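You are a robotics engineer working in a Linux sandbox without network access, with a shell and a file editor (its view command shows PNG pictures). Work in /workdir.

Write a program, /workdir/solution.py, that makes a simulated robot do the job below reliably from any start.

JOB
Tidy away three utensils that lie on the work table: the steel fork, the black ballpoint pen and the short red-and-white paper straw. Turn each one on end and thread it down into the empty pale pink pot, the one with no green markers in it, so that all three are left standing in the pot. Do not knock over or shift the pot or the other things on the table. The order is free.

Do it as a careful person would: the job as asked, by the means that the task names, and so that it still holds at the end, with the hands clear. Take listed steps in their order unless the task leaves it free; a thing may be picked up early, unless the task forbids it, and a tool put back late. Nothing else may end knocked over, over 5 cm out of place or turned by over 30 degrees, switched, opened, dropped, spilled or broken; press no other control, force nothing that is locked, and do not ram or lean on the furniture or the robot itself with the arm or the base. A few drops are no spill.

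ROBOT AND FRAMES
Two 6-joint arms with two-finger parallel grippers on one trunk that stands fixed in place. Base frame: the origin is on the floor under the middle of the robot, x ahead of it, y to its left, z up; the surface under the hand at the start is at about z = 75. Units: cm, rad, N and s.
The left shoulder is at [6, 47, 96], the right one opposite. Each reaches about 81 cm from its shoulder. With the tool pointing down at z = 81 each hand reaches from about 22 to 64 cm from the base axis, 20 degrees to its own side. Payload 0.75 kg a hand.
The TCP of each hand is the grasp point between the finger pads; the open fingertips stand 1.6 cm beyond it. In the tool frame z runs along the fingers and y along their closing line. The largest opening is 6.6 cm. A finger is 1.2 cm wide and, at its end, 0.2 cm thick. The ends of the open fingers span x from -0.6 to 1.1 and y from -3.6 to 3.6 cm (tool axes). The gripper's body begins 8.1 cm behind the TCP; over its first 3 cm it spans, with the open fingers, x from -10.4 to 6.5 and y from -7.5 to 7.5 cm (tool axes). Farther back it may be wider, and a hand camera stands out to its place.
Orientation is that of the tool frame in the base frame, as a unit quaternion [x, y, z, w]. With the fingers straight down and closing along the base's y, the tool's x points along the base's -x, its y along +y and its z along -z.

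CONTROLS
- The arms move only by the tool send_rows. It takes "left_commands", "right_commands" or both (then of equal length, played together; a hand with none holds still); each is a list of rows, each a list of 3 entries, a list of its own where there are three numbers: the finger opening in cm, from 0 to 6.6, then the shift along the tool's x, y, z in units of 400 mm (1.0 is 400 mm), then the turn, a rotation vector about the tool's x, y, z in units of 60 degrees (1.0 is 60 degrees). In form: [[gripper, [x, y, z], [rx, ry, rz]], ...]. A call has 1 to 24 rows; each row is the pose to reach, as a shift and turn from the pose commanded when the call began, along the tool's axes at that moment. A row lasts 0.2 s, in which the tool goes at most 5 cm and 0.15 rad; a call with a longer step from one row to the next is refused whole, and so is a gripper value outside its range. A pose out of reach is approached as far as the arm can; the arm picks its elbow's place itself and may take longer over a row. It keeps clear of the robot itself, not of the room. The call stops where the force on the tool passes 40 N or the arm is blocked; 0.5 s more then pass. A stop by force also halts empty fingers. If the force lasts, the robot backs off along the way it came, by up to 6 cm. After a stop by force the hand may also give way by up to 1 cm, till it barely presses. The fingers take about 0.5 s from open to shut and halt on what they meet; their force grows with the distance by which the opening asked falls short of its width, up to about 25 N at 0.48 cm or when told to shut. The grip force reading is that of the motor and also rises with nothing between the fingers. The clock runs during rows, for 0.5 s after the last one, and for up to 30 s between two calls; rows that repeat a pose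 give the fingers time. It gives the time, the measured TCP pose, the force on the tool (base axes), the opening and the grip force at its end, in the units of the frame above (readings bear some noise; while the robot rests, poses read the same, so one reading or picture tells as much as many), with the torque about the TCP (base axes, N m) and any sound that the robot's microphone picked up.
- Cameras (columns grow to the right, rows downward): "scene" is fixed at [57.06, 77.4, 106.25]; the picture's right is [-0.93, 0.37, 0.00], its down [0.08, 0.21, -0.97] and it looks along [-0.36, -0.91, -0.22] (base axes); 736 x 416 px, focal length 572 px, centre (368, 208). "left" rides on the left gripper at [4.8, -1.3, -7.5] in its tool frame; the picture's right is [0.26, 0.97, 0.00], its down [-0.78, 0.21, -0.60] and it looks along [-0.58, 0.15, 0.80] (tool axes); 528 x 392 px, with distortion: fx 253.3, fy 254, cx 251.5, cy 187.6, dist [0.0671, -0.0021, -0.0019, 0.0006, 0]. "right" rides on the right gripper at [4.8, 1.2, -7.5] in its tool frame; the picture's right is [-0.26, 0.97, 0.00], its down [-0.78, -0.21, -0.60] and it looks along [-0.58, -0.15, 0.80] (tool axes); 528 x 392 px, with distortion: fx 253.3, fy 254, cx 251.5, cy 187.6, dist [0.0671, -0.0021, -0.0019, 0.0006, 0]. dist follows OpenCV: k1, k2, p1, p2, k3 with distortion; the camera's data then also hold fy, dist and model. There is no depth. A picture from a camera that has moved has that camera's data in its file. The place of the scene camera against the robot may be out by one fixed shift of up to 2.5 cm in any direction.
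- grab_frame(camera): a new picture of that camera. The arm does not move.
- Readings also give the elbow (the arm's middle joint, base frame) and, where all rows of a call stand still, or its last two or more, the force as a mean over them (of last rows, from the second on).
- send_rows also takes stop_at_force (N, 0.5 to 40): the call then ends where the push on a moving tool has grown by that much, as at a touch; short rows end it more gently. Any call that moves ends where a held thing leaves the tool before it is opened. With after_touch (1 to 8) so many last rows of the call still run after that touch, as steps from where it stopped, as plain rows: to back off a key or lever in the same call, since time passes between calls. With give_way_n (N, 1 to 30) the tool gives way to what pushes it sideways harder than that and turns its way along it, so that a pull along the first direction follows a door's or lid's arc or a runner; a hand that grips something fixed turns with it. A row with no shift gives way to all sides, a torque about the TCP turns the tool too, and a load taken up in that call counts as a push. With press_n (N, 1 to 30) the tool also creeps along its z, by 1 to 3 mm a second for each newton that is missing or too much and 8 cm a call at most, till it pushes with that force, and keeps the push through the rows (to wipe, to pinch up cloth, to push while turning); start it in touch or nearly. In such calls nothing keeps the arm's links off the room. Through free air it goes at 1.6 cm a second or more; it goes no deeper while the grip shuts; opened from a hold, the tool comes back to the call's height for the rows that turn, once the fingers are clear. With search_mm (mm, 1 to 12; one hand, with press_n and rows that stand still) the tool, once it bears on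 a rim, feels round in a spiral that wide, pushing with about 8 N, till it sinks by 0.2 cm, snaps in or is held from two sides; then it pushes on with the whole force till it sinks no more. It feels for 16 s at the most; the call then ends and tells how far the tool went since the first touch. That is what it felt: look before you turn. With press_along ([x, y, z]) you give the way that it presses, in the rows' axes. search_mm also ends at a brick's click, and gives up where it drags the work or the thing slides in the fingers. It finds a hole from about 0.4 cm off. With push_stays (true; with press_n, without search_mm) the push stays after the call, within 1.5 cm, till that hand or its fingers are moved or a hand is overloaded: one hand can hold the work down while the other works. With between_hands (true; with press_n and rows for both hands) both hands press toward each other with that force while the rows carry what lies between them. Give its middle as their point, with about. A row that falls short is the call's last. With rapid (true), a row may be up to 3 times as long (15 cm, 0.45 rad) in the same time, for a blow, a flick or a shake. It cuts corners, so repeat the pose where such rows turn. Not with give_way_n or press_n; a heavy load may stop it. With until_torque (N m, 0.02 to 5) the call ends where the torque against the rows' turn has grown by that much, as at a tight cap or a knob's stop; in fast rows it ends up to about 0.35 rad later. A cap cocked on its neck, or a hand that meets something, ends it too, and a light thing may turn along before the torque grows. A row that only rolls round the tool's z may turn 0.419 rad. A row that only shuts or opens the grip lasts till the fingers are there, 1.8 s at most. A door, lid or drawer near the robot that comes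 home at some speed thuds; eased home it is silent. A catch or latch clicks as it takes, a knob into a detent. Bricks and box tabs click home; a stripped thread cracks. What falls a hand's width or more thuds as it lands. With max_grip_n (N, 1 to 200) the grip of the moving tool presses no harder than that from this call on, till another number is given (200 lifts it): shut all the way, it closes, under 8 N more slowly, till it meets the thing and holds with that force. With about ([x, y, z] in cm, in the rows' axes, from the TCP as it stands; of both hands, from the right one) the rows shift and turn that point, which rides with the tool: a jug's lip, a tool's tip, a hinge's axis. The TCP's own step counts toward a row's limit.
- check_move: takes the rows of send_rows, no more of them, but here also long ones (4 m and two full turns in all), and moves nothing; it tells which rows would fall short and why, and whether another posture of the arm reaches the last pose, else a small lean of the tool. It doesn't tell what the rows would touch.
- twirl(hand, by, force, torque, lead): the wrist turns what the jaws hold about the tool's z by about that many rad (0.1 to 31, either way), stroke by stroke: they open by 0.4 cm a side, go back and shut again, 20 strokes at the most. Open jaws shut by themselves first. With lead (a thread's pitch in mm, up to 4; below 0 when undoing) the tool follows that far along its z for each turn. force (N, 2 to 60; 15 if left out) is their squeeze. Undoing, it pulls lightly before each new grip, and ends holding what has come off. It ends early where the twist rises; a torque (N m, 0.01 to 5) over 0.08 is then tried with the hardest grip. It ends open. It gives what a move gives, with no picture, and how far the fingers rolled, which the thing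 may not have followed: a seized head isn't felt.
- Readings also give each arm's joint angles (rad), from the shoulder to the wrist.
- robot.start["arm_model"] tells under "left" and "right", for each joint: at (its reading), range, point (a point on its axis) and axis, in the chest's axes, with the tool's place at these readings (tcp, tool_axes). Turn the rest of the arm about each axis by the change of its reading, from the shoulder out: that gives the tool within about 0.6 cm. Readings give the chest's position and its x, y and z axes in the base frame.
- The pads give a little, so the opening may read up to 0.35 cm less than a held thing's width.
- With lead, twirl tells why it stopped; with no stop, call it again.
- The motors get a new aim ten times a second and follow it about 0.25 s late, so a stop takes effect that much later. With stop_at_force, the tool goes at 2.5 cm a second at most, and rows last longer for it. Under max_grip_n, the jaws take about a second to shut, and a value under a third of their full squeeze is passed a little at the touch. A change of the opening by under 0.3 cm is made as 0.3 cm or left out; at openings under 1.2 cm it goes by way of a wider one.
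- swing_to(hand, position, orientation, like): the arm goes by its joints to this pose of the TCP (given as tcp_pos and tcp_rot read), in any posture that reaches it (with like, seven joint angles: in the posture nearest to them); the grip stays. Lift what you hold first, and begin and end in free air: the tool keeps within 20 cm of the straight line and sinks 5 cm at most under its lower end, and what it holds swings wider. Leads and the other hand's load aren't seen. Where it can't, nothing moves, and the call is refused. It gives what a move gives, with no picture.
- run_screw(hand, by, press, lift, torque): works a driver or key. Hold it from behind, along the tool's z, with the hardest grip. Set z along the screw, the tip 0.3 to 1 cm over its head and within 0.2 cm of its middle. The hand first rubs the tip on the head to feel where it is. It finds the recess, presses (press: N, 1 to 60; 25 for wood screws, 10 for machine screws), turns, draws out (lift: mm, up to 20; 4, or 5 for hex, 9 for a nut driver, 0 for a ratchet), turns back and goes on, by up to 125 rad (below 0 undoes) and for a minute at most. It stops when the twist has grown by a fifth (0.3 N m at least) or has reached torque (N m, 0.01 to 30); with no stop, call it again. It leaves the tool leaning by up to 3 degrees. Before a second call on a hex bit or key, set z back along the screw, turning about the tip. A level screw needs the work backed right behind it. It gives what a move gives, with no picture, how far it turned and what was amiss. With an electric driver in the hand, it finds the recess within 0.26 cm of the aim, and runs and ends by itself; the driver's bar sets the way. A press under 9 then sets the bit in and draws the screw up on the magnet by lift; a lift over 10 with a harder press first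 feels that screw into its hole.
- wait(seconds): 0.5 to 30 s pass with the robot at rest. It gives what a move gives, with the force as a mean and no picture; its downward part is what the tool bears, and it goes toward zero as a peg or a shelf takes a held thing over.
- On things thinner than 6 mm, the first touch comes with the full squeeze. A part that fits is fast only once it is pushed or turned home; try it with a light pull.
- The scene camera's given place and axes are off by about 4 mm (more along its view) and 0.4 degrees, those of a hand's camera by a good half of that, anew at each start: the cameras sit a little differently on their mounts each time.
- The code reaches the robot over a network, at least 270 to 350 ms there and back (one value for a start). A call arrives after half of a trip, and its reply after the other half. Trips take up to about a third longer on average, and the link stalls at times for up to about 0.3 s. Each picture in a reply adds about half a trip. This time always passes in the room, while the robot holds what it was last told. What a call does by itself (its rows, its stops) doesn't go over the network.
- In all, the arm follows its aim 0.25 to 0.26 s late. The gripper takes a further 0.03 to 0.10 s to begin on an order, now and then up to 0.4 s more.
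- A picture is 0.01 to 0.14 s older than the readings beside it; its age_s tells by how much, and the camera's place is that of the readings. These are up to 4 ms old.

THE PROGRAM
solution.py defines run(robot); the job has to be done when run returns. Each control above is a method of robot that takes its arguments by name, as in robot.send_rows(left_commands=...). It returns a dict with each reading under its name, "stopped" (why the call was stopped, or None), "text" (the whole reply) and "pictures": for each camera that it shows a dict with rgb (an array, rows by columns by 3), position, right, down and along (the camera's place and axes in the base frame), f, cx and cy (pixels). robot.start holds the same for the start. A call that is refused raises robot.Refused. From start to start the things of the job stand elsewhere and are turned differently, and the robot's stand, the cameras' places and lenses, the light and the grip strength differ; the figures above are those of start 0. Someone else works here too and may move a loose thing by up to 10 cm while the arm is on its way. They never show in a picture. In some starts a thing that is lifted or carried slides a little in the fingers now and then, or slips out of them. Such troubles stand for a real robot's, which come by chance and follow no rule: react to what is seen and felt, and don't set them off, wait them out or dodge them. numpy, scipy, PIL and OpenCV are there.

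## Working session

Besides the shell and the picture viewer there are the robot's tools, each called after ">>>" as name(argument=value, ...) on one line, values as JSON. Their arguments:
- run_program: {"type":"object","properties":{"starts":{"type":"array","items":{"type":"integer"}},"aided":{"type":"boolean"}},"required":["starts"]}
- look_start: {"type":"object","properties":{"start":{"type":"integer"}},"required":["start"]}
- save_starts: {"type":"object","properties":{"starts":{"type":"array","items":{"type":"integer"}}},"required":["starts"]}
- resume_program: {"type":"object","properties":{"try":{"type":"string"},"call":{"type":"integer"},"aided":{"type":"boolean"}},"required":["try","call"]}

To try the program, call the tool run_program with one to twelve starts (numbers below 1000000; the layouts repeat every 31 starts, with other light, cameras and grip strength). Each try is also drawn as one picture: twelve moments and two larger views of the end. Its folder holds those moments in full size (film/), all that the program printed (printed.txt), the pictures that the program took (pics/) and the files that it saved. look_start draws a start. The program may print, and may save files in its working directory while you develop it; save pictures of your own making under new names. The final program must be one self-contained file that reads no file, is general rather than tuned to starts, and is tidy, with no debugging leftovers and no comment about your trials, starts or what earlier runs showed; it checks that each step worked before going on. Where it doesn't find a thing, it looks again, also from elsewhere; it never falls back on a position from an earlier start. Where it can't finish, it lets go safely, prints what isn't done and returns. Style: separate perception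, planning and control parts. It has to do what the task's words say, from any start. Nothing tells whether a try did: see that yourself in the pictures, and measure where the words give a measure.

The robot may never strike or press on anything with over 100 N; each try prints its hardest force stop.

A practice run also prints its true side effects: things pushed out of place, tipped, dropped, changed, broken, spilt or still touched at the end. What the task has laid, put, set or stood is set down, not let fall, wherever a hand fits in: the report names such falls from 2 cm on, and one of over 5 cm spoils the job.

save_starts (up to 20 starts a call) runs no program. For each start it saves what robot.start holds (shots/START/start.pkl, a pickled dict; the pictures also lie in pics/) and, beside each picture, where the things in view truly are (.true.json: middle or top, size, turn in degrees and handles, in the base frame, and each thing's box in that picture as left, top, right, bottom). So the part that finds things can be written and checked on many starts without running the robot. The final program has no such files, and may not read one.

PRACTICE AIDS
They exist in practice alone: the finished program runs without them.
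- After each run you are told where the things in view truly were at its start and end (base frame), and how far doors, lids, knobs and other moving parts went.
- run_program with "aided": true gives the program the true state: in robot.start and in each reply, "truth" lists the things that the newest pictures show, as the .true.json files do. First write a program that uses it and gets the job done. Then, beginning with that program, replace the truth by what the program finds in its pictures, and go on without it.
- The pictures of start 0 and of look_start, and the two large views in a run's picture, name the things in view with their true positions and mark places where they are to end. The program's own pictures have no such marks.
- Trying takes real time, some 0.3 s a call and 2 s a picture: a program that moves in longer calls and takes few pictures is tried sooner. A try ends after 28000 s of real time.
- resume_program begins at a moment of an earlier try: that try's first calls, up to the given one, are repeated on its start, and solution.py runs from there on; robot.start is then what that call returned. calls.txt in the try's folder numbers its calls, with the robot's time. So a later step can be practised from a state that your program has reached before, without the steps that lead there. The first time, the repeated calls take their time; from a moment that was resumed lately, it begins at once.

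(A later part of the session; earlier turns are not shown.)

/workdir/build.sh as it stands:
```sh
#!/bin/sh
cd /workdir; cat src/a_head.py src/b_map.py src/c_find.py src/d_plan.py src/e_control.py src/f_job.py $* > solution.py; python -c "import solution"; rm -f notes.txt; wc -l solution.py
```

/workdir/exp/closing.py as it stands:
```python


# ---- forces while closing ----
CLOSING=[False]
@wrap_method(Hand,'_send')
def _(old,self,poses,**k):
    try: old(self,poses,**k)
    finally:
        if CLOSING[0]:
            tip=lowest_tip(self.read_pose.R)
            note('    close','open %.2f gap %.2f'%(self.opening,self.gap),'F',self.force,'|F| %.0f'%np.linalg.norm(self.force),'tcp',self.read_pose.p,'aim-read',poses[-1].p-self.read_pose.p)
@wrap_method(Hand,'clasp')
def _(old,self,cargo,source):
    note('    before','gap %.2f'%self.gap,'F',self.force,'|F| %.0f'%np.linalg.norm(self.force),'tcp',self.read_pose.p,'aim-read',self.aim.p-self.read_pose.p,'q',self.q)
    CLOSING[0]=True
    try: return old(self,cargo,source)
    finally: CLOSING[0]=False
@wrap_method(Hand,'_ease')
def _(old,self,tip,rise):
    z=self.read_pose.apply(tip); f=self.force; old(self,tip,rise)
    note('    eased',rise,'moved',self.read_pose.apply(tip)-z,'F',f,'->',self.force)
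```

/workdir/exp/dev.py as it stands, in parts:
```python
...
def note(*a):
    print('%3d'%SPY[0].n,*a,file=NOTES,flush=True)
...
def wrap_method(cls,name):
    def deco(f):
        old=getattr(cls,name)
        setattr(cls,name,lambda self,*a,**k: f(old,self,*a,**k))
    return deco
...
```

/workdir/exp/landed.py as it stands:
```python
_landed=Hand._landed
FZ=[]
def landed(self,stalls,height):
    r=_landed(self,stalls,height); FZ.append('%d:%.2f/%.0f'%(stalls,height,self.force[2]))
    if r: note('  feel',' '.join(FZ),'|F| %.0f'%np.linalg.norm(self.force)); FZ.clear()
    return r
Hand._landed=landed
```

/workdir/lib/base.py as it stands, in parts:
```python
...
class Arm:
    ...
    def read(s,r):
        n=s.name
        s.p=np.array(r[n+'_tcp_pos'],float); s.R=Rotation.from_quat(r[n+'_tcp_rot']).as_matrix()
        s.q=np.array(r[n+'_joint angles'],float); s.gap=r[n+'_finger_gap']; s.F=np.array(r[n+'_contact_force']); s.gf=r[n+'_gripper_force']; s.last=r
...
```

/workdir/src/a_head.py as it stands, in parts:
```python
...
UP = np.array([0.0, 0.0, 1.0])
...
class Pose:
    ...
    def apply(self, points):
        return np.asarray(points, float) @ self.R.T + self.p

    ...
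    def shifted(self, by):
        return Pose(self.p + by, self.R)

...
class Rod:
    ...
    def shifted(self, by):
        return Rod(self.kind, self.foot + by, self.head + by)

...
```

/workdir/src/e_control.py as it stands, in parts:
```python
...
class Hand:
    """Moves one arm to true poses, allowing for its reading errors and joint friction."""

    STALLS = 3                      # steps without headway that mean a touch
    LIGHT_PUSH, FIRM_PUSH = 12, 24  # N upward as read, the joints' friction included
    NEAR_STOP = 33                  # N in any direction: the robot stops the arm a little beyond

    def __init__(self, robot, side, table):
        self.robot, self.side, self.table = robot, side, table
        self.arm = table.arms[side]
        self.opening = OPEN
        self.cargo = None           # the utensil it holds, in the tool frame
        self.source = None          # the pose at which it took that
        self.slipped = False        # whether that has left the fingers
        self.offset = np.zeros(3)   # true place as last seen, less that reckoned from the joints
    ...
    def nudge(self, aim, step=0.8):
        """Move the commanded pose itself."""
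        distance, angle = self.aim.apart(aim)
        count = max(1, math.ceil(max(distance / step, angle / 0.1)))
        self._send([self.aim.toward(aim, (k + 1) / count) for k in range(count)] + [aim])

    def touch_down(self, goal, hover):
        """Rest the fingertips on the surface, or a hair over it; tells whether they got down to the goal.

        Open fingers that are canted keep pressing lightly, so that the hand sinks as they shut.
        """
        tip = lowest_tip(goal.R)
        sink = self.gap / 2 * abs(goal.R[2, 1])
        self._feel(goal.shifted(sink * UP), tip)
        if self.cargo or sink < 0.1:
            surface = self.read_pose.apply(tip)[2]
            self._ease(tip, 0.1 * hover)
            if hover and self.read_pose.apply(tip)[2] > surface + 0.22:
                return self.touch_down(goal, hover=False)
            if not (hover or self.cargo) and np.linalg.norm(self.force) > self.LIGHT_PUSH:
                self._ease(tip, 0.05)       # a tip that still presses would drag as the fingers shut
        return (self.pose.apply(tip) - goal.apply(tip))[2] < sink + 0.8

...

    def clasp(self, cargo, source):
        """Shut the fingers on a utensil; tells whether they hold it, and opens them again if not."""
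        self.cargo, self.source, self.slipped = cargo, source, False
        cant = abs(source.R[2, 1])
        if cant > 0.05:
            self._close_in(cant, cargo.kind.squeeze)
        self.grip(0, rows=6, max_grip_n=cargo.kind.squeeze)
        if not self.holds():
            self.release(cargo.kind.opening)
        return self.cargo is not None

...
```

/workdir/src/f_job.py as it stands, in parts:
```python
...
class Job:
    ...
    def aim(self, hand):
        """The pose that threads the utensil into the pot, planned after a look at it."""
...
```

```bash
cd /workdir && cp keep/solution_v8.py solution.py; for s in 469 408 159 146; do echo == $s; grep -E "grasp|feel|eased|close |STOPPED|lay|MOVED" runs/072_start$s/notes.txt | sed -E 's/feel .* ([^ ]+ [^ ]+ [^ ]+ \|F\|)/feel \1/; s/tcp.*//' | cut -c1-170; done
```

```text
== 469
 40 grasp straw  left lean 23 cant 21 skew 0 cost 19.5
 51   feel 1:-0.07/4 2:-0.08/4 3:-0.07/6 |F| 7
 52     close open 2.33 gap 2.34 F [-8.8  2.5  6. ] |F| 11 
 53     close open 1.67 gap 1.62 F [-23.8   9.4   6.7] |F| 26 
 54     close open 1.00 gap 1.00 F [-7.7  3.   6.4] |F| 10 
 55     close open 0.00 gap 0.72 F [ 3.9 -1.8  5.3] |F| 7 
 71 grasp pen  left lean 35 cant 0 skew -0 cost 5.4
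 86   feel 0:-0.29/9 1:-0.39/18 2:-0.41/25 |F| 30
 87     eased 0.0 moved [-0.01  0.01 -0.01] F [-15.1   5.1  25.4] -> [-10.8   3.9   8.9]
 88     eased 0.05 moved [-0.01  0.   -0.01] F [-10.8   3.9   8.9] -> [-14.2   3.5   7.7]
 89 send_rows STOPPED stopped in row 1 (left hand): the force on the tool passed its limit at 45 N (the readings are from after the stop); the commanded pose is now the m
 89     close open 0.00 gap 0.96 F [ 0.4 -1.2  2.3] |F| 3 
 91 lay [34.55 34.07 76.9 ]
105   feel 1:-0.38/12 2:-0.37/19 3:-0.41/23 |F| 27
106     eased 0.0 moved [-0.01  0.   -0.01] F [-13.5   5.4  23.1] -> [-8.3  3.3  3. ]
110 grasp pen  left lean 35 cant 0 skew 0 cost 5.0
126   feel 1:-0.40/12 2:-0.38/16 3:-0.34/26 |F| 30
127     eased 0.0 moved [-0.02  0.01 -0.01] F [-14.2   4.2  26.1] -> [-8.6  1.1  5.7]
128     close open 0.00 gap 0.76 F [-3.7  3.6 -0.2] |F| 5 
143 grasp fork  right lean 40 cant 0 skew -0 cost 9.7
158   feel 1:-0.14/11 2:-0.16/10 3:-0.15/13 |F| 20
159     eased 0.0 moved [-0.01 -0.04  0.  ] F [ -8.9 -11.5  13.1] -> [-4.2 -6.8  5.8]
160     close open 0.00 gap 0.80 F [-4.4 -7.1  4.5] |F| 9 
== 408
 40 grasp straw  left lean 15 cant 0 skew 0 cost 10.0
 51   feel 3:0.19/10 4:0.20/11 5:0.20/13 |F| 13
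 53     eased 0.1 moved [ 0.12 -0.06  0.02] F [-8.3  5.6  9. ] -> [ 6.1 -6.   4.6]
 54     close open 0.00 gap 0.68 F [-0.4  1.4  2.8] |F| 3 
 68 grasp pen  left lean 30 cant 0 skew 0 cost 7.1
 81   feel 0:0.06/15 1:0.03/19 2:0.01/32 |F| 35
 82     eased 0.0 moved [ 0.   -0.    0.01] F [-14.8   2.8  31.7] -> [-15.4   2.6  14.6]
 83     eased 0.05 moved [ 0.02 -0.01  0.03] F [-15.4   2.6  14.6] -> [-12.4  -1.5  13. ]
 84     close open 0.00 gap 0.66 F [-6.   2.9  3.2] |F| 7 
 98 grasp fork  left lean 40 cant 0 skew -0 cost 6.1
111   feel 4:0.16/10 5:0.21/10 6:0.16/14 |F| 32
113     eased 0.0 moved [ 0.    0.   -0.01] F [-11.5  20.3   8.9] -> [  7.9 -18.4   5. ]
114     eased 0.05 moved [-0.01  0.    0.01] F [  7.9 -18.4   5. ] -> [-8.1 15.   3.7]
115     close open 0.00 gap 0.77 F [-7.  12.7  4.1] |F| 15 
== 159
 40 grasp straw  left lean 23 cant 21 skew -0 cost 19.8
 51   feel 1:0.04/8 2:0.08/6 3:0.10/8 |F| 12
 52     close open 2.33 gap 2.30 F [-13.5   6.8   8.4] |F| 17 
 53     close open 1.67 gap 1.68 F [-14.3   5.7   9. ] |F| 18 
 54     close open 1.00 gap 0.94 F [-18.1   7.5   6.8] |F| 21 
 55     close open 0.00 gap 0.72 F [-11.9   5.6   7.4] |F| 15 
 72 grasp pen  left lean 35 cant 0 skew -0 cost 3.1
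 87   feel 1:-0.25/16 2:-0.22/22 3:-0.26/32 |F| 37
 88     eased 0.0 moved [-0.02  0.    0.  ] F [-16.6   7.6  32. ] -> [-11.    4.6   7.7]
 89     eased 0.05 moved [-0.    0.03 -0.  ] F [-11.    4.6   7.7] -> [-14.8   6.1   6.5]
 90     close open 0.00 gap 0.69 F [-3.7  1.5  2.8] |F| 5 
105 grasp fork  right lean 40 cant 0 skew -0 cost 7.1
120   feel 1:-0.14/9 2:-0.10/12 3:-0.10/14 |F| 22
121     eased 0.0 moved [ 0.   -0.03 -0.  ] F [-10.8 -13.4  13.7] -> [-2.6 -3.7  3.9]
122     close open 0.00 gap 0.77 F [-0.8 -4.9  2.5] |F| 6 
== 146
 40 grasp straw  left lean 30 cant 0 skew 0 cost 4.1
 51   feel 1:0.00/8 2:-0.05/8 3:-0.02/9 |F| 19
 52     eased 0.1 moved [ 0.34 -0.06  0.16] F [-15.2   7.7   8.6] -> [-15.1   8.5   5.6]
 53     close open 0.00 gap 0.64 F [-13.2   6.9   4.8] |F| 16 
 66 grasp pen  left lean 30 cant 0 skew 0 cost 2.1
 79   feel 1:-0.25/12 2:-0.25/13 3:-0.29/23 |F| 27
 80     eased 0.0 moved [-0.   -0.01  0.01] F [-11.7   8.1  23.1] -> [-12.3   7.9  10.7]
 81     eased 0.05 moved [-0.07 -0.06  0.03] F [-12.3   7.9  10.7] -> [-7.2  3.8  3.4]
 82     close open 0.00 gap 0.67 F [-7.1  4.3  4. ] |F| 9 
 96 grasp fork  right lean 30 cant 0 skew 0 cost 11.1
110   feel 1:-0.10/8 2:-0.18/11 3:-0.15/11 |F| 15
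111     eased 0.0 moved [-0. -0. -0.] F [-7.1 -7.6 11.3] -> [-1.8 -1.7  4.9]
112     close open 0.00 gap 0.75 F [-1.2 -1.2  2.2] |F| 3 
```

```bash
cd /workdir && cp keep/v8/e_control.py src/e_control.py && for f in src/*.py; do cmp $f keep/v8/$(basename $f); done; python - <<'EOF'
p='src/e_control.py'; s=open(p).read()
old="""                return self.touch_down(goal, hover=False)
        return"""
new="""                return self.touch_down(goal, hover=False)
            if not self.cargo:
                self._unload(tip, surface)
        return"""
assert s.count(old)==1
s=s.replace(old,new)
old="""    def clasp(self, cargo, source):"""
new='''    def _unload(self, tip, surface):
        """Draw the command back while the tip still presses, since it would drag as the fingers shut."""
        for _ in range(3):
            if self.force[2] < self.BARE_TOUCH or self.read_pose.apply(tip)[2] > surface + 0.025:
                break
            self.nudge(self.aim.shifted(0.1 * UP))

    def clasp(self, cargo, source):'''
assert s.count(old)==1
s=s.replace(old,new)
old="""    STALLS = 3                      # steps without headway that mean a touch
    LIGHT_PUSH, FIRM_PUSH = 12, 24  # N upward as read, the joints' friction included
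    NEAR_STOP = 33                  # N in any direction: the robot stops the arm a little beyond
"""
new="""    STALLS = 3                                      # steps without headway that mean a touch
    BARE_TOUCH, LIGHT_PUSH, FIRM_PUSH = 4, 12, 24   # N upward as read, the joints' friction included
    NEAR_STOP = 33                                  # N in any direction: the robot stops the arm a little beyond
"""
assert s.count(old)==1
s=s.replace(old,new)
open(p,'w').write(s)
EOF
cat >> exp/closing.py <<'EOF'
@wrap_method(Hand,'_unload')
def _(old,self,tip,surface):
    z=self.read_pose.apply(tip); f=self.force; n=SPY[0].n; old(self,tip,surface)
    note('    unloaded',SPY[0].n-n,'moved',self.read_pose.apply(tip)-z,'over %.2f'%(self.read_pose.apply(tip)[2]-surface),'F',f,'->',self.force)
EOF
./build.sh exp/dev.py exp/landed.py exp/closing.py
```

```text
1997 solution.py
```

>>> run_program(starts=[469,408,159,146])

```text
start 469: the program ran to its end; ended at 307 s after 140 calls; force stops 0; side effects: none; picture: runs/073_start469/film.png
truly, at the start (base frame, cm): fork middle [45.1, -8.5, 75.8], turned 0.0 degrees; pot top [28.4, 0.6, 75.7], turned 109.0 degrees; ballpoint pen middle [35.6, 34.3, 75.4], turned 178.0 degrees; paper straw middle [60.4, 12.4, 75.6], turned 64.0 degrees; pen pot middle [28.4, 0.6, 79.4], turned 109.0 degrees; used glove middle [54.1, 24.8, 76.4]; scent menu middle [57.0, 24.7, 75.1], turned -88.0 degrees; ink pad middle [51.0, 52.5, 75.8], turned -90.0 degrees; record card middle [54.8, -3.6, 75.1], turned -88.0 degrees; metal sheet middle [58.3, 17.4, 75.0], turned -89.0 degrees; scent menu middle [59.0, 12.0, 75.1], turned -91.0 degrees; instruction card middle [58.5, 11.3, 75.2], turned -90.0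 degrees; mixing glass middle [74.1, 24.6, 83.2], turned -90.0 degrees; rubber stamp middle [44.5, 63.5, 78.9], turned -90.0 degrees
truly, at the end (base frame, cm): fork middle [30.7, 1.8, 82.9], turned -159.0 degrees; pot top [28.4, 0.6, 75.7], turned 109.0 degrees; ballpoint pen middle [30.4, 0.4, 83.0], turned 13.0 degrees; paper straw middle [29.3, -1.5, 80.8], turned -99.0 degrees; rubber stamp middle [44.5, 63.5, 78.9], turned -90.0 degrees; ink pad middle [51.0, 52.5, 75.8], turned -90.0 degrees; dial middle [47.0, 72.5, 79.8], turned to 0.0 degrees (shut 0.0, open 355.0); kitchen timer middle [47.0, 72.5, 76.7], turned -90.0 degrees; gift card middle [56.0, 64.5, 75.0], turned -86.0 degrees
truly, parts that move: dial turns from 0 (shut) to 355 (open) degrees: 0 at the start, 0 to 0 on the way, 0 at the end; spray button slides from 0 (shut) to 4 (open) mm: -0 at the start, -0 to -0 on the way, -0 at the end
All three stand in the pot.

start 408: the program ran to its end; ended at 262 s after 126 calls; force stops 0; side effects: none; picture: runs/073_start408/film.png
truly, at the start (base frame, cm): fork middle [45.1, -3.5, 75.8], turned 0.0 degrees; pot top [37.9, 14.2, 75.7], turned 69.0 degrees; ballpoint pen middle [35.0, 41.1, 75.4], turned 9.0 degrees; paper straw middle [55.9, 16.1, 75.6], turned -165.0 degrees; pen pot middle [37.9, 14.2, 79.4], turned 69.0 degrees; used glove middle [54.1, 29.8, 76.4]; record card middle [54.8, 1.4, 75.1], turned -88.0 degrees; scent menu middle [57.0, 29.7, 75.1], turned -88.0 degrees; metal sheet middle [58.3, 22.4, 75.0], turned -89.0 degrees; jigger middle [67.3, -0.3, 79.3], turned -90.0 degrees; instruction card middle [58.5, 16.3, 75.2], turned -90.0 degrees; scent menu middle [59.0, 17.0, 75.1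], turned -91.0 degrees; ink pad middle [51.0, 57.5, 75.8], turned -90.0 degrees; spray button middle [67.5, -24.4, 85.4], slid to -0.0 (shut 0.0, open 0.4); spray head middle [67.5, -24.4, 80.1], turned -50.0 degrees; mixing glass middle [74.1, 29.6, 83.2], turned -90.0 degrees
truly, at the end (base frame, cm): fork middle [39.4, 12.1, 83.0], turned 140.0 degrees; pot top [37.9, 14.2, 75.7], turned 69.0 degrees; ballpoint pen middle [39.7, 13.6, 82.4], turned -168.0 degrees; paper straw middle [37.8, 11.9, 80.8], turned -78.0 degrees; used glove middle [54.2, 29.8, 76.4]; metal sheet middle [57.9, -58.8, 75.1], turned -93.0 degrees
truly, parts that move: spray button slides from 0 (shut) to 4 (open) mm: -0 at the start, -0 to -0 on the way, -0 at the end; dial turns from 0 (shut) to 355 (open) degrees: 0 at the start, 0 to 0 on the way, 0 at the end
All three stand in the pot.

start 159: the program ran to its end; ended at 300 s after 137 calls; force stops 0; side effects: none; picture: runs/073_start159/film.png
truly, at the start (base frame, cm): fork middle [45.1, -8.5, 75.8], turned 0.0 degrees; pot top [28.4, 0.6, 75.7], turned 109.0 degrees; ballpoint pen middle [35.6, 34.3, 75.4], turned 178.0 degrees; paper straw middle [60.4, 12.4, 75.6], turned 64.0 degrees; pen pot middle [28.4, 0.6, 79.4], turned 109.0 degrees; used glove middle [54.1, 24.8, 76.4]; record card middle [54.8, -3.6, 75.1], turned -88.0 degrees; scent menu middle [57.0, 24.7, 75.1], turned -88.0 degrees; ink pad middle [51.0, 52.5, 75.8], turned -90.0 degrees; metal sheet middle [58.3, 17.4, 75.0], turned -89.0 degrees; scent menu middle [59.0, 12.0, 75.1], turned -91.0 degrees; instruction card middle [58.5, 11.3, 75.2], turned -90.0 degrees; mixing glass middle [74.1, 24.6, 83.2], turned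 -90.0 degrees; jigger middle [67.3, -5.2, 79.3], turned -90.0 degrees; rubber stamp middle [44.5, 63.5, 78.9], turned -90.0 degrees; spray button middle [67.5, -29.4, 85.4], slid to -0.0 (shut 0.0, open 0.4)
truly, at the end (base frame, cm): fork middle [30.8, 2.1, 83.1], turned -169.0 degrees; pot top [28.4, 0.6, 75.7], turned 109.0 degrees; ballpoint pen middle [30.0, 0.5, 82.3], turned 3.0 degrees; paper straw middle [28.7, -0.7, 80.5], turned -93.0 degrees
truly, parts that move: spray button slides from 0 (shut) to 4 (open) mm: -0 at the start, -0 to -0 on the way, -0 at the end; dial turns from 0 (shut) to 355 (open) degrees: 0 at the start, 0 to 0 on the way, 0 at the end
All three stand in the pot.

start 146: the program ran to its end; ended at 277 s after 128 calls; force stops 0; side effects: none; picture: runs/073_start146/film.png
truly, at the start (base frame, cm): fork middle [45.1, -8.5, 75.8], turned 0.0 degrees; pot top [37.4, 11.2, 75.7], turned -112.0 degrees; ballpoint pen middle [27.3, 30.7, 75.4], turned -10.0 degrees; paper straw middle [62.5, 12.1, 75.6], turned 133.0 degrees; pen pot middle [37.4, 11.2, 79.4], turned -112.0 degrees; record card middle [54.8, -3.6, 75.1], turned -88.0 degrees; used glove middle [54.1, 24.8, 76.4]; scent menu middle [57.0, 24.7, 75.1], turned -88.0 degrees; instruction card middle [58.5, 11.3, 75.2], turned -90.0 degrees; metal sheet middle [58.3, 17.4, 75.0], turned -89.0 degrees; scent menu middle [59.0, 12.0, 75.1], turned -91.0 degrees; ink pad middle [51.0, 52.5, 75.8], turned -90.0 degrees; jigger middle [67.3, -5.2, 79.3], turned -90.0 degrees; mixing glass middle [74.1, 24.6, 83.2], turned -90.0 degrees; scent strip middle [68.2, 9.1, 75.2], turned 95.0 degrees; rubber stamp middle [44.5, 63.5, 78.9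], turned -90.0 degrees
truly, at the end (base frame, cm): fork middle [37.2, 13.8, 83.0], turned -98.0 degrees; pot top [37.4, 11.2, 75.7], turned -112.0 degrees; ballpoint pen middle [38.8, 12.5, 82.4], turned 9.0 degrees; paper straw middle [38.4, 11.2, 80.4], turned -13.0 degrees; rubber stamp middle [44.5, 63.5, 78.9], turned -90.0 degrees; ink pad middle [51.0, 52.5, 75.8], turned -90.0 degrees; dial middle [47.0, 72.5, 79.8], turned to 0.0 degrees (shut 0.0, open 355.0); kitchen timer middle [47.0, 72.5, 76.7], turned -90.0 degrees; gift card middle [56.0, 64.5, 75.0], turned -86.0 degrees; metal sheet middle [57.9, -63.8, 75.1], turned -93.0 degrees
truly, parts that move: dial turns from 0 (shut) to 355 (open) degrees: 0 at the start, 0 to 0 on the way, 0 at the end; spray button slides from 0 (shut) to 4 (open) mm: -0 at the start, -0 to -0 on the way, -0 at the end
All three stand in the pot.
```

```bash
cd /workdir && cp keep/solution_v8.py solution.py; for s in 469 408 159 146; do echo == $s; grep -E "grasp|unloaded|closed|STOPPED|lay|MOVED" runs/073_start$s/notes.txt | cut -c1-150; done
```

```text
== 469
 40 grasp straw  left lean 23 cant 21 skew -0 cost 19.5
 60   closed 0.74
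 77 grasp pen  left lean 30 cant 0 skew -0 cost 2.6
 93     unloaded 2 moved [-0.01  0.05 -0.  ] over -0.00 F [-11.8   2.9  11.9] -> [-6.9  0.8  1. ]
 94   closed 0.68
109 grasp fork  right lean 40 cant 0 skew 0 cost 7.8
125     unloaded 0 moved [0. 0. 0.] over 0.02 F [-2.  -2.6  3.1] -> [-2.  -2.6  3.1]
126   closed 0.8
== 408
 40 grasp straw  left lean 15 cant 0 skew -0 cost 9.9
 51     unloaded 1 moved [ 0.03 -0.05  0.03] over 0.04 F [-13.1   9.1   5.1] -> [-16.   11.5   4.4]
 52   closed 0.66
 66 grasp pen  left lean 30 cant 0 skew -0 cost 7.4
 80     unloaded 1 moved [-0.03  0.02  0.01] over 0.03 F [-6.1 -1.3 11.1] -> [-2.3  1.3  1.7]
 81   closed 0.66
 95 grasp fork  left lean 40 cant 0 skew -0 cost 4.6
112     unloaded 3 moved [0. 0. 0.] over 0.01 F [-9.  15.9  5.4] -> [-7.7 15.6  3.5]
113   closed 0.77
== 159
 40 grasp straw  left lean 23 cant 21 skew 0 cost 19.8
 55   closed 0.74
 71 grasp pen  left lean 35 cant 0 skew -0 cost 3.0
 88     unloaded 2 moved [-0.01  0.03 -0.  ] over -0.01 F [-13.3   1.7  12.8] -> [-10.    1.9   1.3]
 89   closed 0.67
106 grasp fork  right lean 35 cant 0 skew 0 cost 8.7
122     unloaded 0 moved [0. 0. 0.] over -0.00 F [ -6.5 -10.9   3.5] -> [ -6.5 -10.9   3.5]
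123   closed 0.77
== 146
 40 grasp straw  left lean 30 cant 0 skew -0 cost 4.1
 54     unloaded 0 moved [0. 0. 0.] over 0.12 F [-7.1  2.9  4.9] -> [-7.1  2.9  4.9]
 55   closed 0.64
 70 grasp pen  left lean 30 cant 0 skew 0 cost 2.2
 84     unloaded 1 moved [0.01 0.   0.01] over 0.03 F [-8.8  6.2  7.9] -> [-7.6  6.   4.8]
 85   closed 0.67
 99 grasp fork  right lean 30 cant 0 skew 0 cost 9.0
114     unloaded 2 moved [-0.   -0.01 -0.  ] over -0.00 F [-6.6 -9.4  6.2] -> [-3.5 -5.4  2.6]
115   closed 0.78
```

```bash
cd /workdir && ./build.sh && mkdir -p keep/v9 && cp src/*.py keep/v9/ && cp solution.py keep/solution_v9.py && md5sum solution.py && diff keep/solution_v8.py solution.py; grep -nE "truth|pickle|open\(|note\(" solution.py; awk 'length>120' solution.py | wc -l; ls runs shots | grep -oE "[0-9]+$" | sort -nu | tail -8 | tr '\n' ' '; python -c "print([(n,n%31) for n in range(620,651)])"
```

```text
1867 solution.py
60c31893848ad7f3cd5b118d9cd2e601  solution.py
1311,1313c1311,1313
<     STALLS = 3                      # steps without headway that mean a touch
<     LIGHT_PUSH, FIRM_PUSH = 12, 24  # N upward as read, the joints' friction included
<     NEAR_STOP = 33                  # N in any direction: the robot stops the arm a little beyond
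---
>     STALLS = 3                                      # steps without headway that mean a touch
>     BARE_TOUCH, LIGHT_PUSH, FIRM_PUSH = 4, 12, 24   # N upward as read, the joints' friction included
>     NEAR_STOP = 33                                  # N in any direction: the robot stops the arm a little beyond
1450a1451,1452
>             if not self.cargo:
>                 self._unload(tip, surface)
1480a1483,1489
> 
>     def _unload(self, tip, surface):
>         """Draw the command back while the tip still presses, since it would drag as the fingers shut."""
>         for _ in range(3):
>             if self.force[2] < self.BARE_TOUCH or self.read_pose.apply(tip)[2] > surface + 0.025:
>                 break
>             self.nudge(self.aim.shifted(0.1 * UP))
0
448 449 450 455 469 500 531 562 [(620, 0), (621, 1), (622, 2), (623, 3), (624, 4), (625, 5), (626, 6), (627, 7), (628, 8), (629, 9), (630, 10), (631, 11), (632, 12), (633, 13), (634, 14), (635, 15), (636, 16), (637, 17), (638, 18), (639, 19), (640, 20), (641, 21), (642, 22), (643, 23), (644, 24), (645, 25), (646, 26), (647, 27), (648, 28), (649, 29), (650, 30)]
```

>>> run_program(starts=[620,621,622,623,624,625,626,627,628,629,630,631])

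```text
start 620: the program ran to its end; ended at 278 s after 131 calls; force stops 0; side effects: none; picture: runs/074_start620/film.png
truly, at the start (base frame, cm): fork middle [45.1, -8.5, 75.8], turned 0.0 degrees; pot top [28.2, 10.5, 75.7], turned 129.0 degrees; ballpoint pen middle [26.6, 24.7, 75.4], turned 39.0 degrees; paper straw middle [54.4, 9.0, 75.6], turned 28.0 degrees; pen pot middle [28.2, 10.5, 79.4], turned 129.0 degrees; used glove middle [54.1, 24.8, 76.4]; scent menu middle [57.0, 24.7, 75.1], turned -88.0 degrees; metal sheet middle [58.3, 17.4, 75.0], turned -89.0 degrees; instruction card middle [58.5, 11.3, 75.2], turned -90.0 degrees; scent menu middle [59.0, 12.0, 75.1], turned -91.0 degrees; record card middle [54.8, -3.6, 75.1], turned -88.0 degrees; ink pad middle [51.0, 52.5, 75.8], turned -90.0 degrees; mixing glass middle [74.1, 24.6, 83.2], turned -90.0 degrees; scent strip middle [68.2, 9.1, 75.2], turned 95.0 degrees
truly, at the end (base frame, cm): fork middle [29.0, 13.3, 83.2], turned -118.0 degrees; pot top [28.2, 10.5, 75.7], turned 129.0 degrees; ballpoint pen middle [30.2, 10.1, 82.4], turned 28.0 degrees; paper straw middle [28.5, 10.3, 80.4], turned -154.0 degrees; rubber stamp middle [44.5, 63.5, 78.9], turned -90.0 degrees; ink pad middle [51.0, 52.5, 75.8], turned -90.0 degrees; dial middle [47.0, 72.5, 79.8], turned to 0.0 degrees (shut 0.0, open 355.0); kitchen timer middle [47.0, 72.5, 76.7], turned -90.0 degrees; gift card middle [56.0, 64.5, 75.0], turned -86.0 degrees
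truly, parts that move: dial turns from 0 (shut) to 355 (open) degrees: 0 at the start, 0 to 0 on the way, 0 at the end; spray button slides from 0 (shut) to 4 (open) mm: -0 at the start, -0 to -0 on the way, -0 at the end
All three stand in the pot.

start 621: the program ran to its end; ended at 271 s after 128 calls; force stops 0; side effects: none; picture: runs/074_start621/film.png
truly, at the start (base frame, cm): fork middle [45.1, -3.5, 75.8], turned 0.0 degrees; pot top [34.0, 10.4, 75.7], turned 180.0 degrees; ballpoint pen middle [30.9, 38.4, 75.4], turned -63.0 degrees; paper straw middle [58.0, 12.3, 75.6], turned 174.0 degrees; pen pot middle [34.0, 10.4, 79.4], turned 180.0 degrees; used glove middle [54.1, 29.8, 76.4]; record card middle [54.8, 1.4, 75.1], turned -88.0 degrees; scent menu middle [57.0, 29.7, 75.1], turned -88.0 degrees; metal sheet middle [58.3, 22.4, 75.0], turned -89.0 degrees; instruction card middle [58.5, 16.3, 75.2], turned -90.0 degrees; scent menu middle [59.0, 17.0, 75.1], turned -91.0 degrees; ink pad middle [51.0, 57.5, 75.8], turned -90.0 degrees; jigger middle [67.3, -0.2, 79.3], turned -90.0 degrees; mixing glass middle [74.1, 29.6, 83.2], turned -90.0 degrees; spray button middle [67.5, -24.4, 85.4], slid to -0.0 (shut 0.0, open 0.4); spray head middle [67.5, -24.4, 80.1], turned -50.0 degrees
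truly, at the end (base frame, cm): fork middle [36.4, 9.7, 83.0], turned 173.0 degrees; pot top [34.0, 10.4, 75.7], turned 180.0 degrees; ballpoint pen middle [35.7, 11.3, 82.4], turned -3.0 degrees; paper straw middle [35.9, 10.4, 80.7], turned 1.0 degrees; rubber stamp middle [44.5, 68.5, 78.9], turned -90.0 degrees; ink pad middle [51.0, 57.5, 75.8], turned -90.0 degrees; used glove middle [54.1, 29.8, 76.4]; metal sheet middle [57.9, -58.8, 75.1], turned -93.0 degrees
truly, parts that move: spray button slides from 0 (shut) to 4 (open) mm: -0 at the start, -0 to -0 on the way, -0 at the end; dial turns from 0 (shut) to 355 (open) degrees: 0 at the start, 0 to 0 on the way, 0 at the end
All three stand in the pot.

start 622: the program ran to its end; ended at 278 s after 136 calls; force stops 0; side effects: none; picture: runs/074_start622/film.png
truly, at the start (base frame, cm): fork middle [45.1, -8.5, 75.8], turned 0.0 degrees; pot top [27.0, 16.5, 75.7], turned 3.0 degrees; ballpoint pen middle [34.1, 39.7, 75.4], turned -61.0 degrees; paper straw middle [57.0, 15.8, 75.6], turned 16.0 degrees; metal sheet middle [57.9, -63.8, 75.1], turned -93.0 degrees; candle jar middle [63.9, -55.1, 79.8], turned -20.0 degrees; pen pot middle [27.0, 16.5, 79.4], turned 3.0 degrees; ink pad middle [51.0, 52.5, 75.8], turned -90.0 degrees; scent strip middle [68.3, -44.9, 78.3], turned -120.0 degrees; used glove middle [54.1, 24.8, 76.4]; scent strip middle [71.2, -45.2, 77.9], turned -100.0 degrees; rubber stamp middle [44.5, 63.5, 78.9], turned -90.0 degrees; scent menu middle [57.0, 24.7, 75.1], turned -88.0 degrees; scent strip middle [72.5, -45.5, 78.0], turned -97.0 degrees; dish with the black cherry strip middle [71.8, -41.1, 76.5], turned -90.0 degrees; spray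 button middle [67.5, -29.4, 85.4], slid to -0.0 (shut 0.0, open 0.4)
truly, at the end (base frame, cm): fork middle [26.8, 19.1, 82.9], turned -94.0 degrees; pot top [27.0, 16.5, 75.7], turned 3.0 degrees; ballpoint pen middle [28.8, 16.6, 82.4], turned -25.0 degrees; paper straw middle [28.3, 17.7, 80.7], turned -136.0 degrees; rubber stamp middle [44.5, 63.5, 78.9], turned -90.0 degrees; ink pad middle [51.0, 52.5, 75.8], turned -90.0 degrees; dial middle [47.0, 72.5, 79.8], turned to 0.0 degrees (shut 0.0, open 355.0); kitchen timer middle [47.0, 72.5, 76.7], turned -90.0 degrees; pen pot middle [27.0, 16.5, 79.4], turned 3.0 degrees; gift card middle [56.0, 64.5, 75.0], turned -86.0 degrees; metal sheet middle [57.9, -63.8, 75.1], turned -93.0 degrees; candle jar middle [63.9, -55.1, 79.8], turned -20.0 degrees
truly, parts that move: spray button slides from 0 (shut) to 4 (open) mm: -0 at the start, -0 to -0 on the way, -0 at the end; dial turns from 0 (shut) to 355 (open) degrees: 0 at the start, 0 to 0 on the way, 0 at the end
All three stand in the pot.

start 623: the program ran to its end; ended at 329 s after 164 calls; force stops 0; side effects: none; picture: runs/074_start623/film.png
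truly, at the start (base frame, cm): fork middle [45.1, -3.5, 75.8], turned 0.0 degrees; pot top [37.9, 4.2, 75.7], turned 90.0 degrees; ballpoint pen middle [30.1, 43.4, 75.4], turned 7.0 degrees; paper straw middle [54.0, 15.9, 75.6], turned -150.0 degrees; pen pot middle [37.9, 4.2, 79.4], turned 90.0 degrees; record card middle [54.8, 1.4, 75.1], turned -88.0 degrees; used glove middle [54.1, 29.8, 76.4]; scent menu middle [57.0, 29.7, 75.1], turned -88.0 degrees; ink pad middle [51.0, 57.5, 75.8], turned -90.0 degrees; metal sheet middle [58.3, 22.4, 75.0], turned -89.0 degrees; jigger middle [67.3, -0.3, 79.3], turned -90.0 degrees; instruction card middle [58.5, 16.3, 75.2], turned -90.0 degrees; spray button middle [67.5, -24.4, 85.4], slid to -0.0 (shut 0.0, open 0.4); scent menu middle [59.0, 17.0, 75.1], turned -91.0 degrees; rubber stamp middle [44.5, 68.5, 78.9], turned -90.0 degrees; spray head middle [67.5, -24.4, 80.1], turned -50.0 degrees
truly, at the end (base frame, cm): fork middle [40.5, 3.9, 83.0], turned 164.0 degrees; pot top [37.9, 4.2, 75.7], turned 90.0 degrees; ballpoint pen middle [39.2, 2.9, 82.4], turned -18.0 degrees; paper straw middle [38.5, 5.5, 80.4], turned 126.0 degrees; metal sheet middle [57.9, -58.8, 75.1], turned -93.0 degrees; used glove middle [54.2, 29.8, 76.4]
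truly, parts that move: spray button slides from 0 (shut) to 4 (open) mm: -0 at the start, -0 to -0 on the way, -0 at the end; dial turns from 0 (shut) to 355 (open) degrees: 0 at the start, 0 to 0 on the way, 0 at the end
All three stand in the pot.

start 624: the program ran to its end; ended at 302 s after 134 calls; force stops 0; side effects: none; picture: runs/074_start624/film.png
truly, at the start (base frame, cm): fork middle [45.1, -8.5, 75.8], turned 0.0 degrees; pot top [28.4, 0.6, 75.7], turned 109.0 degrees; ballpoint pen middle [35.6, 34.3, 75.4], turned 178.0 degrees; paper straw middle [60.4, 12.4, 75.6], turned 64.0 degrees; pen pot middle [28.4, 0.6, 79.4], turned 109.0 degrees; record card middle [54.8, -3.6, 75.1], turned -88.0 degrees; used glove middle [54.1, 24.8, 76.4]; scent menu middle [57.0, 24.7, 75.1], turned -88.0 degrees; metal sheet middle [58.3, 17.4, 75.0], turned -89.0 degrees; instruction card middle [58.5, 11.3, 75.2], turned -90.0 degrees; scent menu middle [59.0, 12.0, 75.1], turned -91.0 degrees; jigger middle [67.3, -5.3, 79.3], turned -90.0 degrees; spray button middle [67.5, -29.4, 85.4], slid to -0.0 (shut 0.0, open 0.4); spray head middle [67.5, -29.4, 80.1], turned -50.0 degrees; spray bottle middle [67.5, -29.4, 79.0], turned -50.0 degrees; wipe sachet middle [70.9, -13.3, 75.1], turned 172.0 degrees
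truly, at the end (base frame, cm): fork middle [30.6, 2.0, 83.1], turned -164.0 degrees; pot top [28.4, 0.6, 75.7], turned 109.0 degrees; ballpoint pen middle [30.4, 1.1, 82.5], turned 158.0 degrees; paper straw middle [28.7, -0.8, 80.5], turned -91.0 degrees
truly, parts that move: spray button slides from 0 (shut) to 4 (open) mm: -0 at the start, -0 to -0 on the way, -0 at the end; dial turns from 0 (shut) to 355 (open) degrees: 0 at the start, 0 to 0 on the way, 0 at the end
All three stand in the pot.

start 625: the program ran to its end; ended at 248 s after 118 calls; force stops 0; side effects: none; picture: runs/074_start625/film.png
truly, at the start (base frame, cm): fork middle [45.1, -3.5, 75.8], turned 0.0 degrees; pot top [37.9, 14.2, 75.7], turned 69.0 degrees; ballpoint pen middle [35.0, 41.1, 75.4], turned 9.0 degrees; paper straw middle [55.9, 16.1, 75.6], turned -165.0 degrees; pen pot middle [37.9, 14.2, 79.4], turned 69.0 degrees; used glove middle [54.1, 29.8, 76.4]; scent menu middle [57.0, 29.7, 75.1], turned -88.0 degrees; ink pad middle [51.0, 57.5, 75.8], turned -90.0 degrees; record card middle [54.8, 1.4, 75.1], turned -88.0 degrees; metal sheet middle [58.3, 22.4, 75.0], turned -89.0 degrees; rubber stamp middle [44.5, 68.5, 78.9], turned -90.0 degrees; instruction card middle [58.5, 16.3, 75.2], turned -90.0 degrees; scent menu middle [59.0, 17.0, 75.1], turned -91.0 degrees
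truly, at the end (base frame, cm): fork middle [40.1, 15.9, 83.0], turned -159.0 degrees; pot top [37.9, 14.2, 75.7], turned 69.0 degrees; ballpoint pen middle [39.7, 14.1, 82.5], turned -166.0 degrees; paper straw middle [38.4, 13.0, 80.2], turned 15.0 degrees; metal sheet middle [57.9, -58.8, 75.1], turned -93.0 degrees; used glove middle [54.3, 29.0, 76.4]
truly, parts that move: dial turns from 0 (shut) to 355 (open) degrees: 0 at the start, 0 to 0 on the way, 0 at the end; spray button slides from 0 (shut) to 4 (open) mm: -0 at the start, -0 to -0 on the way, -0 at the end
All three stand in the pot.

start 626: the program ran to its end; ended at 271 s after 132 calls; force stops 0; side effects: none; picture: runs/074_start626/film.png
truly, at the start (base frame, cm): fork middle [45.1, -18.5, 75.8], turned 0.0 degrees; pot top [24.7, -3.8, 75.7], turned -131.0 degrees; ballpoint pen middle [26.8, 10.2, 75.4], turned 145.0 degrees; paper straw middle [53.1, -0.9, 75.6], turned -46.0 degrees; pen pot middle [24.7, -3.8, 79.4], turned -131.0 degrees; used glove middle [54.1, 14.8, 76.4]; scent menu middle [57.0, 14.7, 75.1], turned -88.0 degrees; metal sheet middle [58.3, 7.4, 75.0], turned -89.0 degrees; record card middle [54.8, -13.6, 75.1], turned -88.0 degrees; instruction card middle [58.5, 1.3, 75.2], turned -90.0 degrees; scent menu middle [59.0, 2.0, 75.1], turned -91.0 degrees; ink pad middle [51.0, 42.5, 75.8], turned -90.0 degrees; spray button middle [67.5, -39.4, 85.4], slid to -0.0 (shut 0.0, open 0.4); jigger middle [67.3, -15.3, 79.3], turned -90.0 degrees; spray head middle [67.5, -39.4, 80.1], turned -50.0 degrees
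truly, at the end (base frame, cm): fork middle [26.8, -5.2, 83.1], turned 160.0 degrees; pot top [24.7, -3.8, 75.7], turned -131.0 degrees; ballpoint pen middle [26.8, -4.2, 82.5], turned -153.0 degrees; paper straw middle [25.9, -3.0, 80.5], turned -163.0 degrees
truly, parts that move: spray button slides from 0 (shut) to 4 (open) mm: -0 at the start, -0 to -0 on the way, -0 at the end; dial turns from 0 (shut) to 355 (open) degrees: 0 at the start, 0 to 0 on the way, 0 at the end; kitchen scale tare button slides from 0 (shut) to 2 (open) mm: -0 at the start, -0 to -0 on the way, -0 at the end
All three stand in the pot.

start 627: the program ran to its end; ended at 258 s after 129 calls; force stops 0; side effects: none; picture: runs/074_start627/film.png
truly, at the start (base frame, cm): fork middle [45.1, -3.5, 75.8], turned 0.0 degrees; pot top [35.6, 18.8, 75.7], turned -18.0 degrees; ballpoint pen middle [22.7, 29.8, 75.4], turned -125.0 degrees; paper straw middle [63.3, 14.9, 75.6], turned 124.0 degrees; used glove middle [54.1, 29.8, 76.4]; ink pad middle [51.0, 57.5, 75.8], turned -90.0 degrees; pen pot middle [35.6, 18.8, 79.4], turned -18.0 degrees; scent menu middle [57.0, 29.7, 75.1], turned -88.0 degrees; rubber stamp middle [44.5, 68.5, 78.9], turned -90.0 degrees; metal sheet middle [58.3, 22.4, 75.0], turned -89.0 degrees; scent menu middle [59.0, 17.0, 75.1], turned -91.0 degrees; instruction card middle [58.5, 16.3, 75.2], turned -90.0 degrees; gift card middle [56.0, 69.5, 75.0], turned -86.0 degrees; mixing glass middle [74.1, 29.6, 83.2], turned -90.0 degrees; record card middle [54.8, 1.4, 75.1], turned -88.0 degrees; dial middle [47.0, 77.5, 79.8], turned to 0.0 degrees (shut 0.0, open 355.0)
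truly, at the end (base frame, cm): fork middle [37.8, 20.0, 82.9], turned -149.0 degrees; pot top [35.6, 18.8, 75.7], turned -18.0 degrees; ballpoint pen middle [36.5, 20.4, 82.4], turned -151.0 degrees; paper straw middle [37.1, 18.2, 80.6], turned -12.0 degrees; pen pot middle [35.6, 18.8, 79.4], turned -18.0 degrees; metal sheet middle [57.9, -58.8, 75.1], turned -93.0 degrees
truly, parts that move: dial turns from 0 (shut) to 355 (open) degrees: 0 at the start, 0 to 0 on the way, 0 at the end; spray button slides from 0 (shut) to 4 (open) mm: -0 at the start, -0 to -0 on the way, -0 at the end
All three stand in the pot.

start 628: the program ran to its end; ended at 580 s after 255 calls; force stops 1, the hardest at 40 N; side effects: none; picture: runs/074_start628/film.png
truly, at the start (base frame, cm): fork middle [45.1, -13.5, 75.8], turned 0.0 degrees; pot top [24.3, 2.6, 75.7], turned 100.0 degrees; ballpoint pen middle [37.0, 16.1, 75.4], turned 41.0 degrees; paper straw middle [58.7, 4.9, 75.6], turned 48.0 degrees; pen pot middle [24.3, 2.6, 79.4], turned 100.0 degrees; used glove middle [54.1, 19.8, 76.4]; scent menu middle [57.0, 19.7, 75.1], turned -88.0 degrees; metal sheet middle [58.3, 12.4, 75.0], turned -89.0 degrees; record card middle [54.8, -8.6, 75.1], turned -88.0 degrees; instruction card middle [58.5, 6.3, 75.2], turned -90.0 degrees; scent menu middle [59.0, 7.0, 75.1], turned -91.0 degrees
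truly, at the end (base frame, cm): fork middle [23.9, 5.2, 82.9], turned -91.0 degrees; pot top [24.3, 2.6, 75.7], turned 100.0 degrees; ballpoint pen middle [25.9, 3.6, 82.4], turned -2.0 degrees; paper straw middle [26.1, 2.0, 80.7], turned 160.0 degrees
truly, parts that move: dial turns from 0 (shut) to 355 (open) degrees: 0 at the start, 0 to 0 on the way, 0 at the end; kitchen scale tare button slides from 0 (shut) to 2 (open) mm: -0 at the start, -0 to -0 on the way, -0 at the end; spray button slides from 0 (shut) to 4 (open) mm: -0 at the start, -0 to -0 on the way, -0 at the end
straw: the left arm was stopped: stopped in row 21 (left hand): the force on the tool passed its limit at 40 N (the readings are from after the stop); the commanded pose is now the measured one
straw: the empty pot was not found
straw: the fingers missed it
pen: the fingers missed it
All three stand in the pot.

start 629: the program ran to its end; ended at 283 s after 133 calls; force stops 0; side effects: none; picture: runs/074_start629/film.png
truly, at the start (base frame, cm): fork middle [45.1, -8.5, 75.8], turned 0.0 degrees; pot top [28.7, 3.3, 75.7], turned 96.0 degrees; ballpoint pen middle [38.1, 20.0, 75.4], turned -154.0 degrees; paper straw middle [62.3, 12.1, 75.6], turned -46.0 degrees; pen pot middle [28.7, 3.3, 79.4], turned 96.0 degrees; record card middle [54.8, -3.6, 75.1], turned -88.0 degrees; spray button middle [67.5, -29.4, 85.4], slid to -0.0 (shut 0.0, open 0.4); used glove middle [54.1, 24.8, 76.4]; jigger middle [67.3, -5.2, 79.3], turned -90.0 degrees; spray head middle [67.5, -29.4, 80.1], turned -50.0 degrees; scent menu middle [57.0, 24.7, 75.1], turned -88.0 degrees; spray bottle middle [67.5, -29.4, 79.0], turned -50.0 degrees; instruction card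 middle [58.5, 11.3, 75.2], turned -90.0 degrees; metal sheet middle [58.3, 17.4, 75.0], turned -89.0 degrees; wipe sachet middle [70.9, -13.3, 75.1], turned 172.0 degrees; scent menu middle [59.0, 12.0, 75.1], turned -91.0 degrees
truly, at the end (base frame, cm): fork middle [31.2, 4.1, 82.9], turned -166.0 degrees; pot top [28.7, 3.3, 75.7], turned 96.0 degrees; ballpoint pen middle [30.4, 2.1, 82.5], turned 5.0 degrees; paper straw middle [29.6, 2.8, 80.3], turned -168.0 degrees
truly, parts that move: spray button slides from 0 (shut) to 4 (open) mm: -0 at the start, -0 to -0 on the way, -0 at the end; dial turns from 0 (shut) to 355 (open) degrees: 0 at the start, 0 to 0 on the way, 0 at the end
All three stand in the pot.

start 630: the program ran to its end; ended at 459 s after 206 calls; force stops 0; side effects: none; picture: runs/074_start630/film.png
truly, at the start (base frame, cm): fork middle [25.9, -37.9, 75.8], turned -45.0 degrees; pot top [22.8, -23.3, 75.7], turned -6.0 degrees; ballpoint pen middle [39.2, 5.1, 75.4], turned 17.0 degrees; paper straw middle [50.9, -35.2, 75.6], turned -107.0 degrees; pen pot middle [22.8, -23.3, 79.4], turned -6.0 degrees; jigger middle [43.9, -51.3, 79.3], turned -135.0 degrees; record card middle [36.2, -41.3, 75.1], turned -133.0 degrees; spray button middle [26.9, -68.5, 85.4], slid to -0.0 (shut 0.0, open 0.4); spray head middle [26.9, -68.5, 80.1], turned -95.0 degrees; crumpled tissue middle [48.6, -56.1, 76.3]; wipe sachet middle [40.7, -59.5, 75.1], turned 127.0 degrees; instruction card middle [49.3, -33.3, 75.2], turned -135.0 degrees; scent strip middle [54.7, -41.8, 75.2], turned 50.0 degrees; scent menu middle [50.2, -33.3, 75.1], turned -136.0 degrees; spray bottle middle [26.9, -68.5, 79.0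], turned -95.0 degrees; wick middle [63.0, -45.9, 81.8], turned -135.0 degrees
truly, at the end (base frame, cm): fork middle [25.3, -22.4, 82.9], turned -168.0 degrees; pot top [22.8, -23.3, 75.7], turned -6.0 degrees; ballpoint pen middle [24.6, -23.7, 82.4], turned -167.0 degrees; spray button middle [26.9, -68.5, 85.4], slid to -0.0 (shut 0.0, open 0.4); spray head middle [26.9, -68.5, 80.1], turned -95.0 degrees; jigger middle [43.9, -51.3, 79.3], turned -135.0 degrees; record card middle [36.0, -41.5, 75.0], turned -133.0 degrees; spray bottle middle [26.9, -68.5, 79.0], turned -95.0 degrees; wipe sachet middle [40.7, -59.5, 75.1], turned 127.0 degrees; crumpled tissue middle [48.6, -56.1, 76.3]; pen pot middle [22.8, -23.3, 79.4], turned -6.0 degrees; scent strip middle [47.4, -66.2, 77.0], turned 158.0 degrees; scent strip middle [46.8, -69.3, 78.1], turned -166.0 degrees; dish with the vanilla bean strip middle [50.0, -66.0, 76.5], turned -135.0 degrees; instruction card middle [49.7, -33.5, 75.2], turned -135.0 degrees; scent strip middle [55.0, -41.9, 75.2], turned 49.0 degrees
truly, parts that move: spray button slides from 0 (shut) to 4 (open) mm: -0 at the start, -0 to -0 on the way, -0 at the end; dial turns from 0 (shut) to 355 (open) degrees: 0 at the start, 0 to 0 on the way, 0 at the end
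fork: it seems to have been moved
All three stand in the pot.

start 631: the program ran to its end; ended at 369 s after 167 calls; force stops 0; side effects: none; picture: runs/074_start631/film.png
truly, at the start (base frame, cm): fork middle [50.1, -3.5, 75.8], turned 0.0 degrees; pot top [34.4, 9.5, 75.7], turned 172.0 degrees; ballpoint pen middle [38.5, 26.3, 75.4], turned 160.0 degrees; paper straw middle [58.8, 17.7, 75.6], turned -84.0 degrees; pen pot middle [34.4, 9.5, 79.4], turned 172.0 degrees; used glove middle [59.1, 29.8, 76.4]; metal sheet middle [62.9, -58.8, 75.1], turned -93.0 degrees; scent menu middle [62.0, 29.7, 75.1], turned -88.0 degrees; metal sheet middle [63.3, 22.4, 75.0], turned -89.0 degrees; instruction card middle [63.5, 16.3, 75.2], turned -90.0 degrees; scent menu middle [64.0, 17.0, 75.1], turned -91.0 degrees; ink pad middle [56.0, 57.5, 75.8], turned -90.0 degrees; candle jar middle [68.9, -50.1, 79.8], turned -20.0 degrees; record card middle [59.8, 1.4, 75.1], turned -88.0 degrees; rubber stamp middle [49.5, 68.5, 78.9], turned -90.0 degrees; mixing glass middle [79.1, 29.6, 83.2], turned -90.0 degrees
truly, at the end (base frame, cm): fork middle [33.7, 12.1, 83.0], turned -90.0 degrees; pot top [34.4, 9.5, 75.7], turned 172.0 degrees; ballpoint pen middle [36.1, 10.3, 82.3], turned -1.0 degrees; paper straw middle [35.1, 9.6, 80.3], turned 173.0 degrees; rubber stamp middle [49.5, 68.5, 78.9], turned -90.0 degrees; ink pad middle [56.0, 57.5, 75.8], turned -90.0 degrees
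truly, parts that move: spray button slides from 0 (shut) to 4 (open) mm: -0 at the start, -0 to -0 on the way, -0 at the end; dial turns from 0 (shut) to 355 (open) degrees: 0 at the start, 0 to 0 on the way, 0 at the end
fork: the right arm was stopped: stopped in row 7 (right hand): the held thing left the tool; the commanded pose is now the measured one
fork: it seems to have been moved
All three stand in the pot.
```

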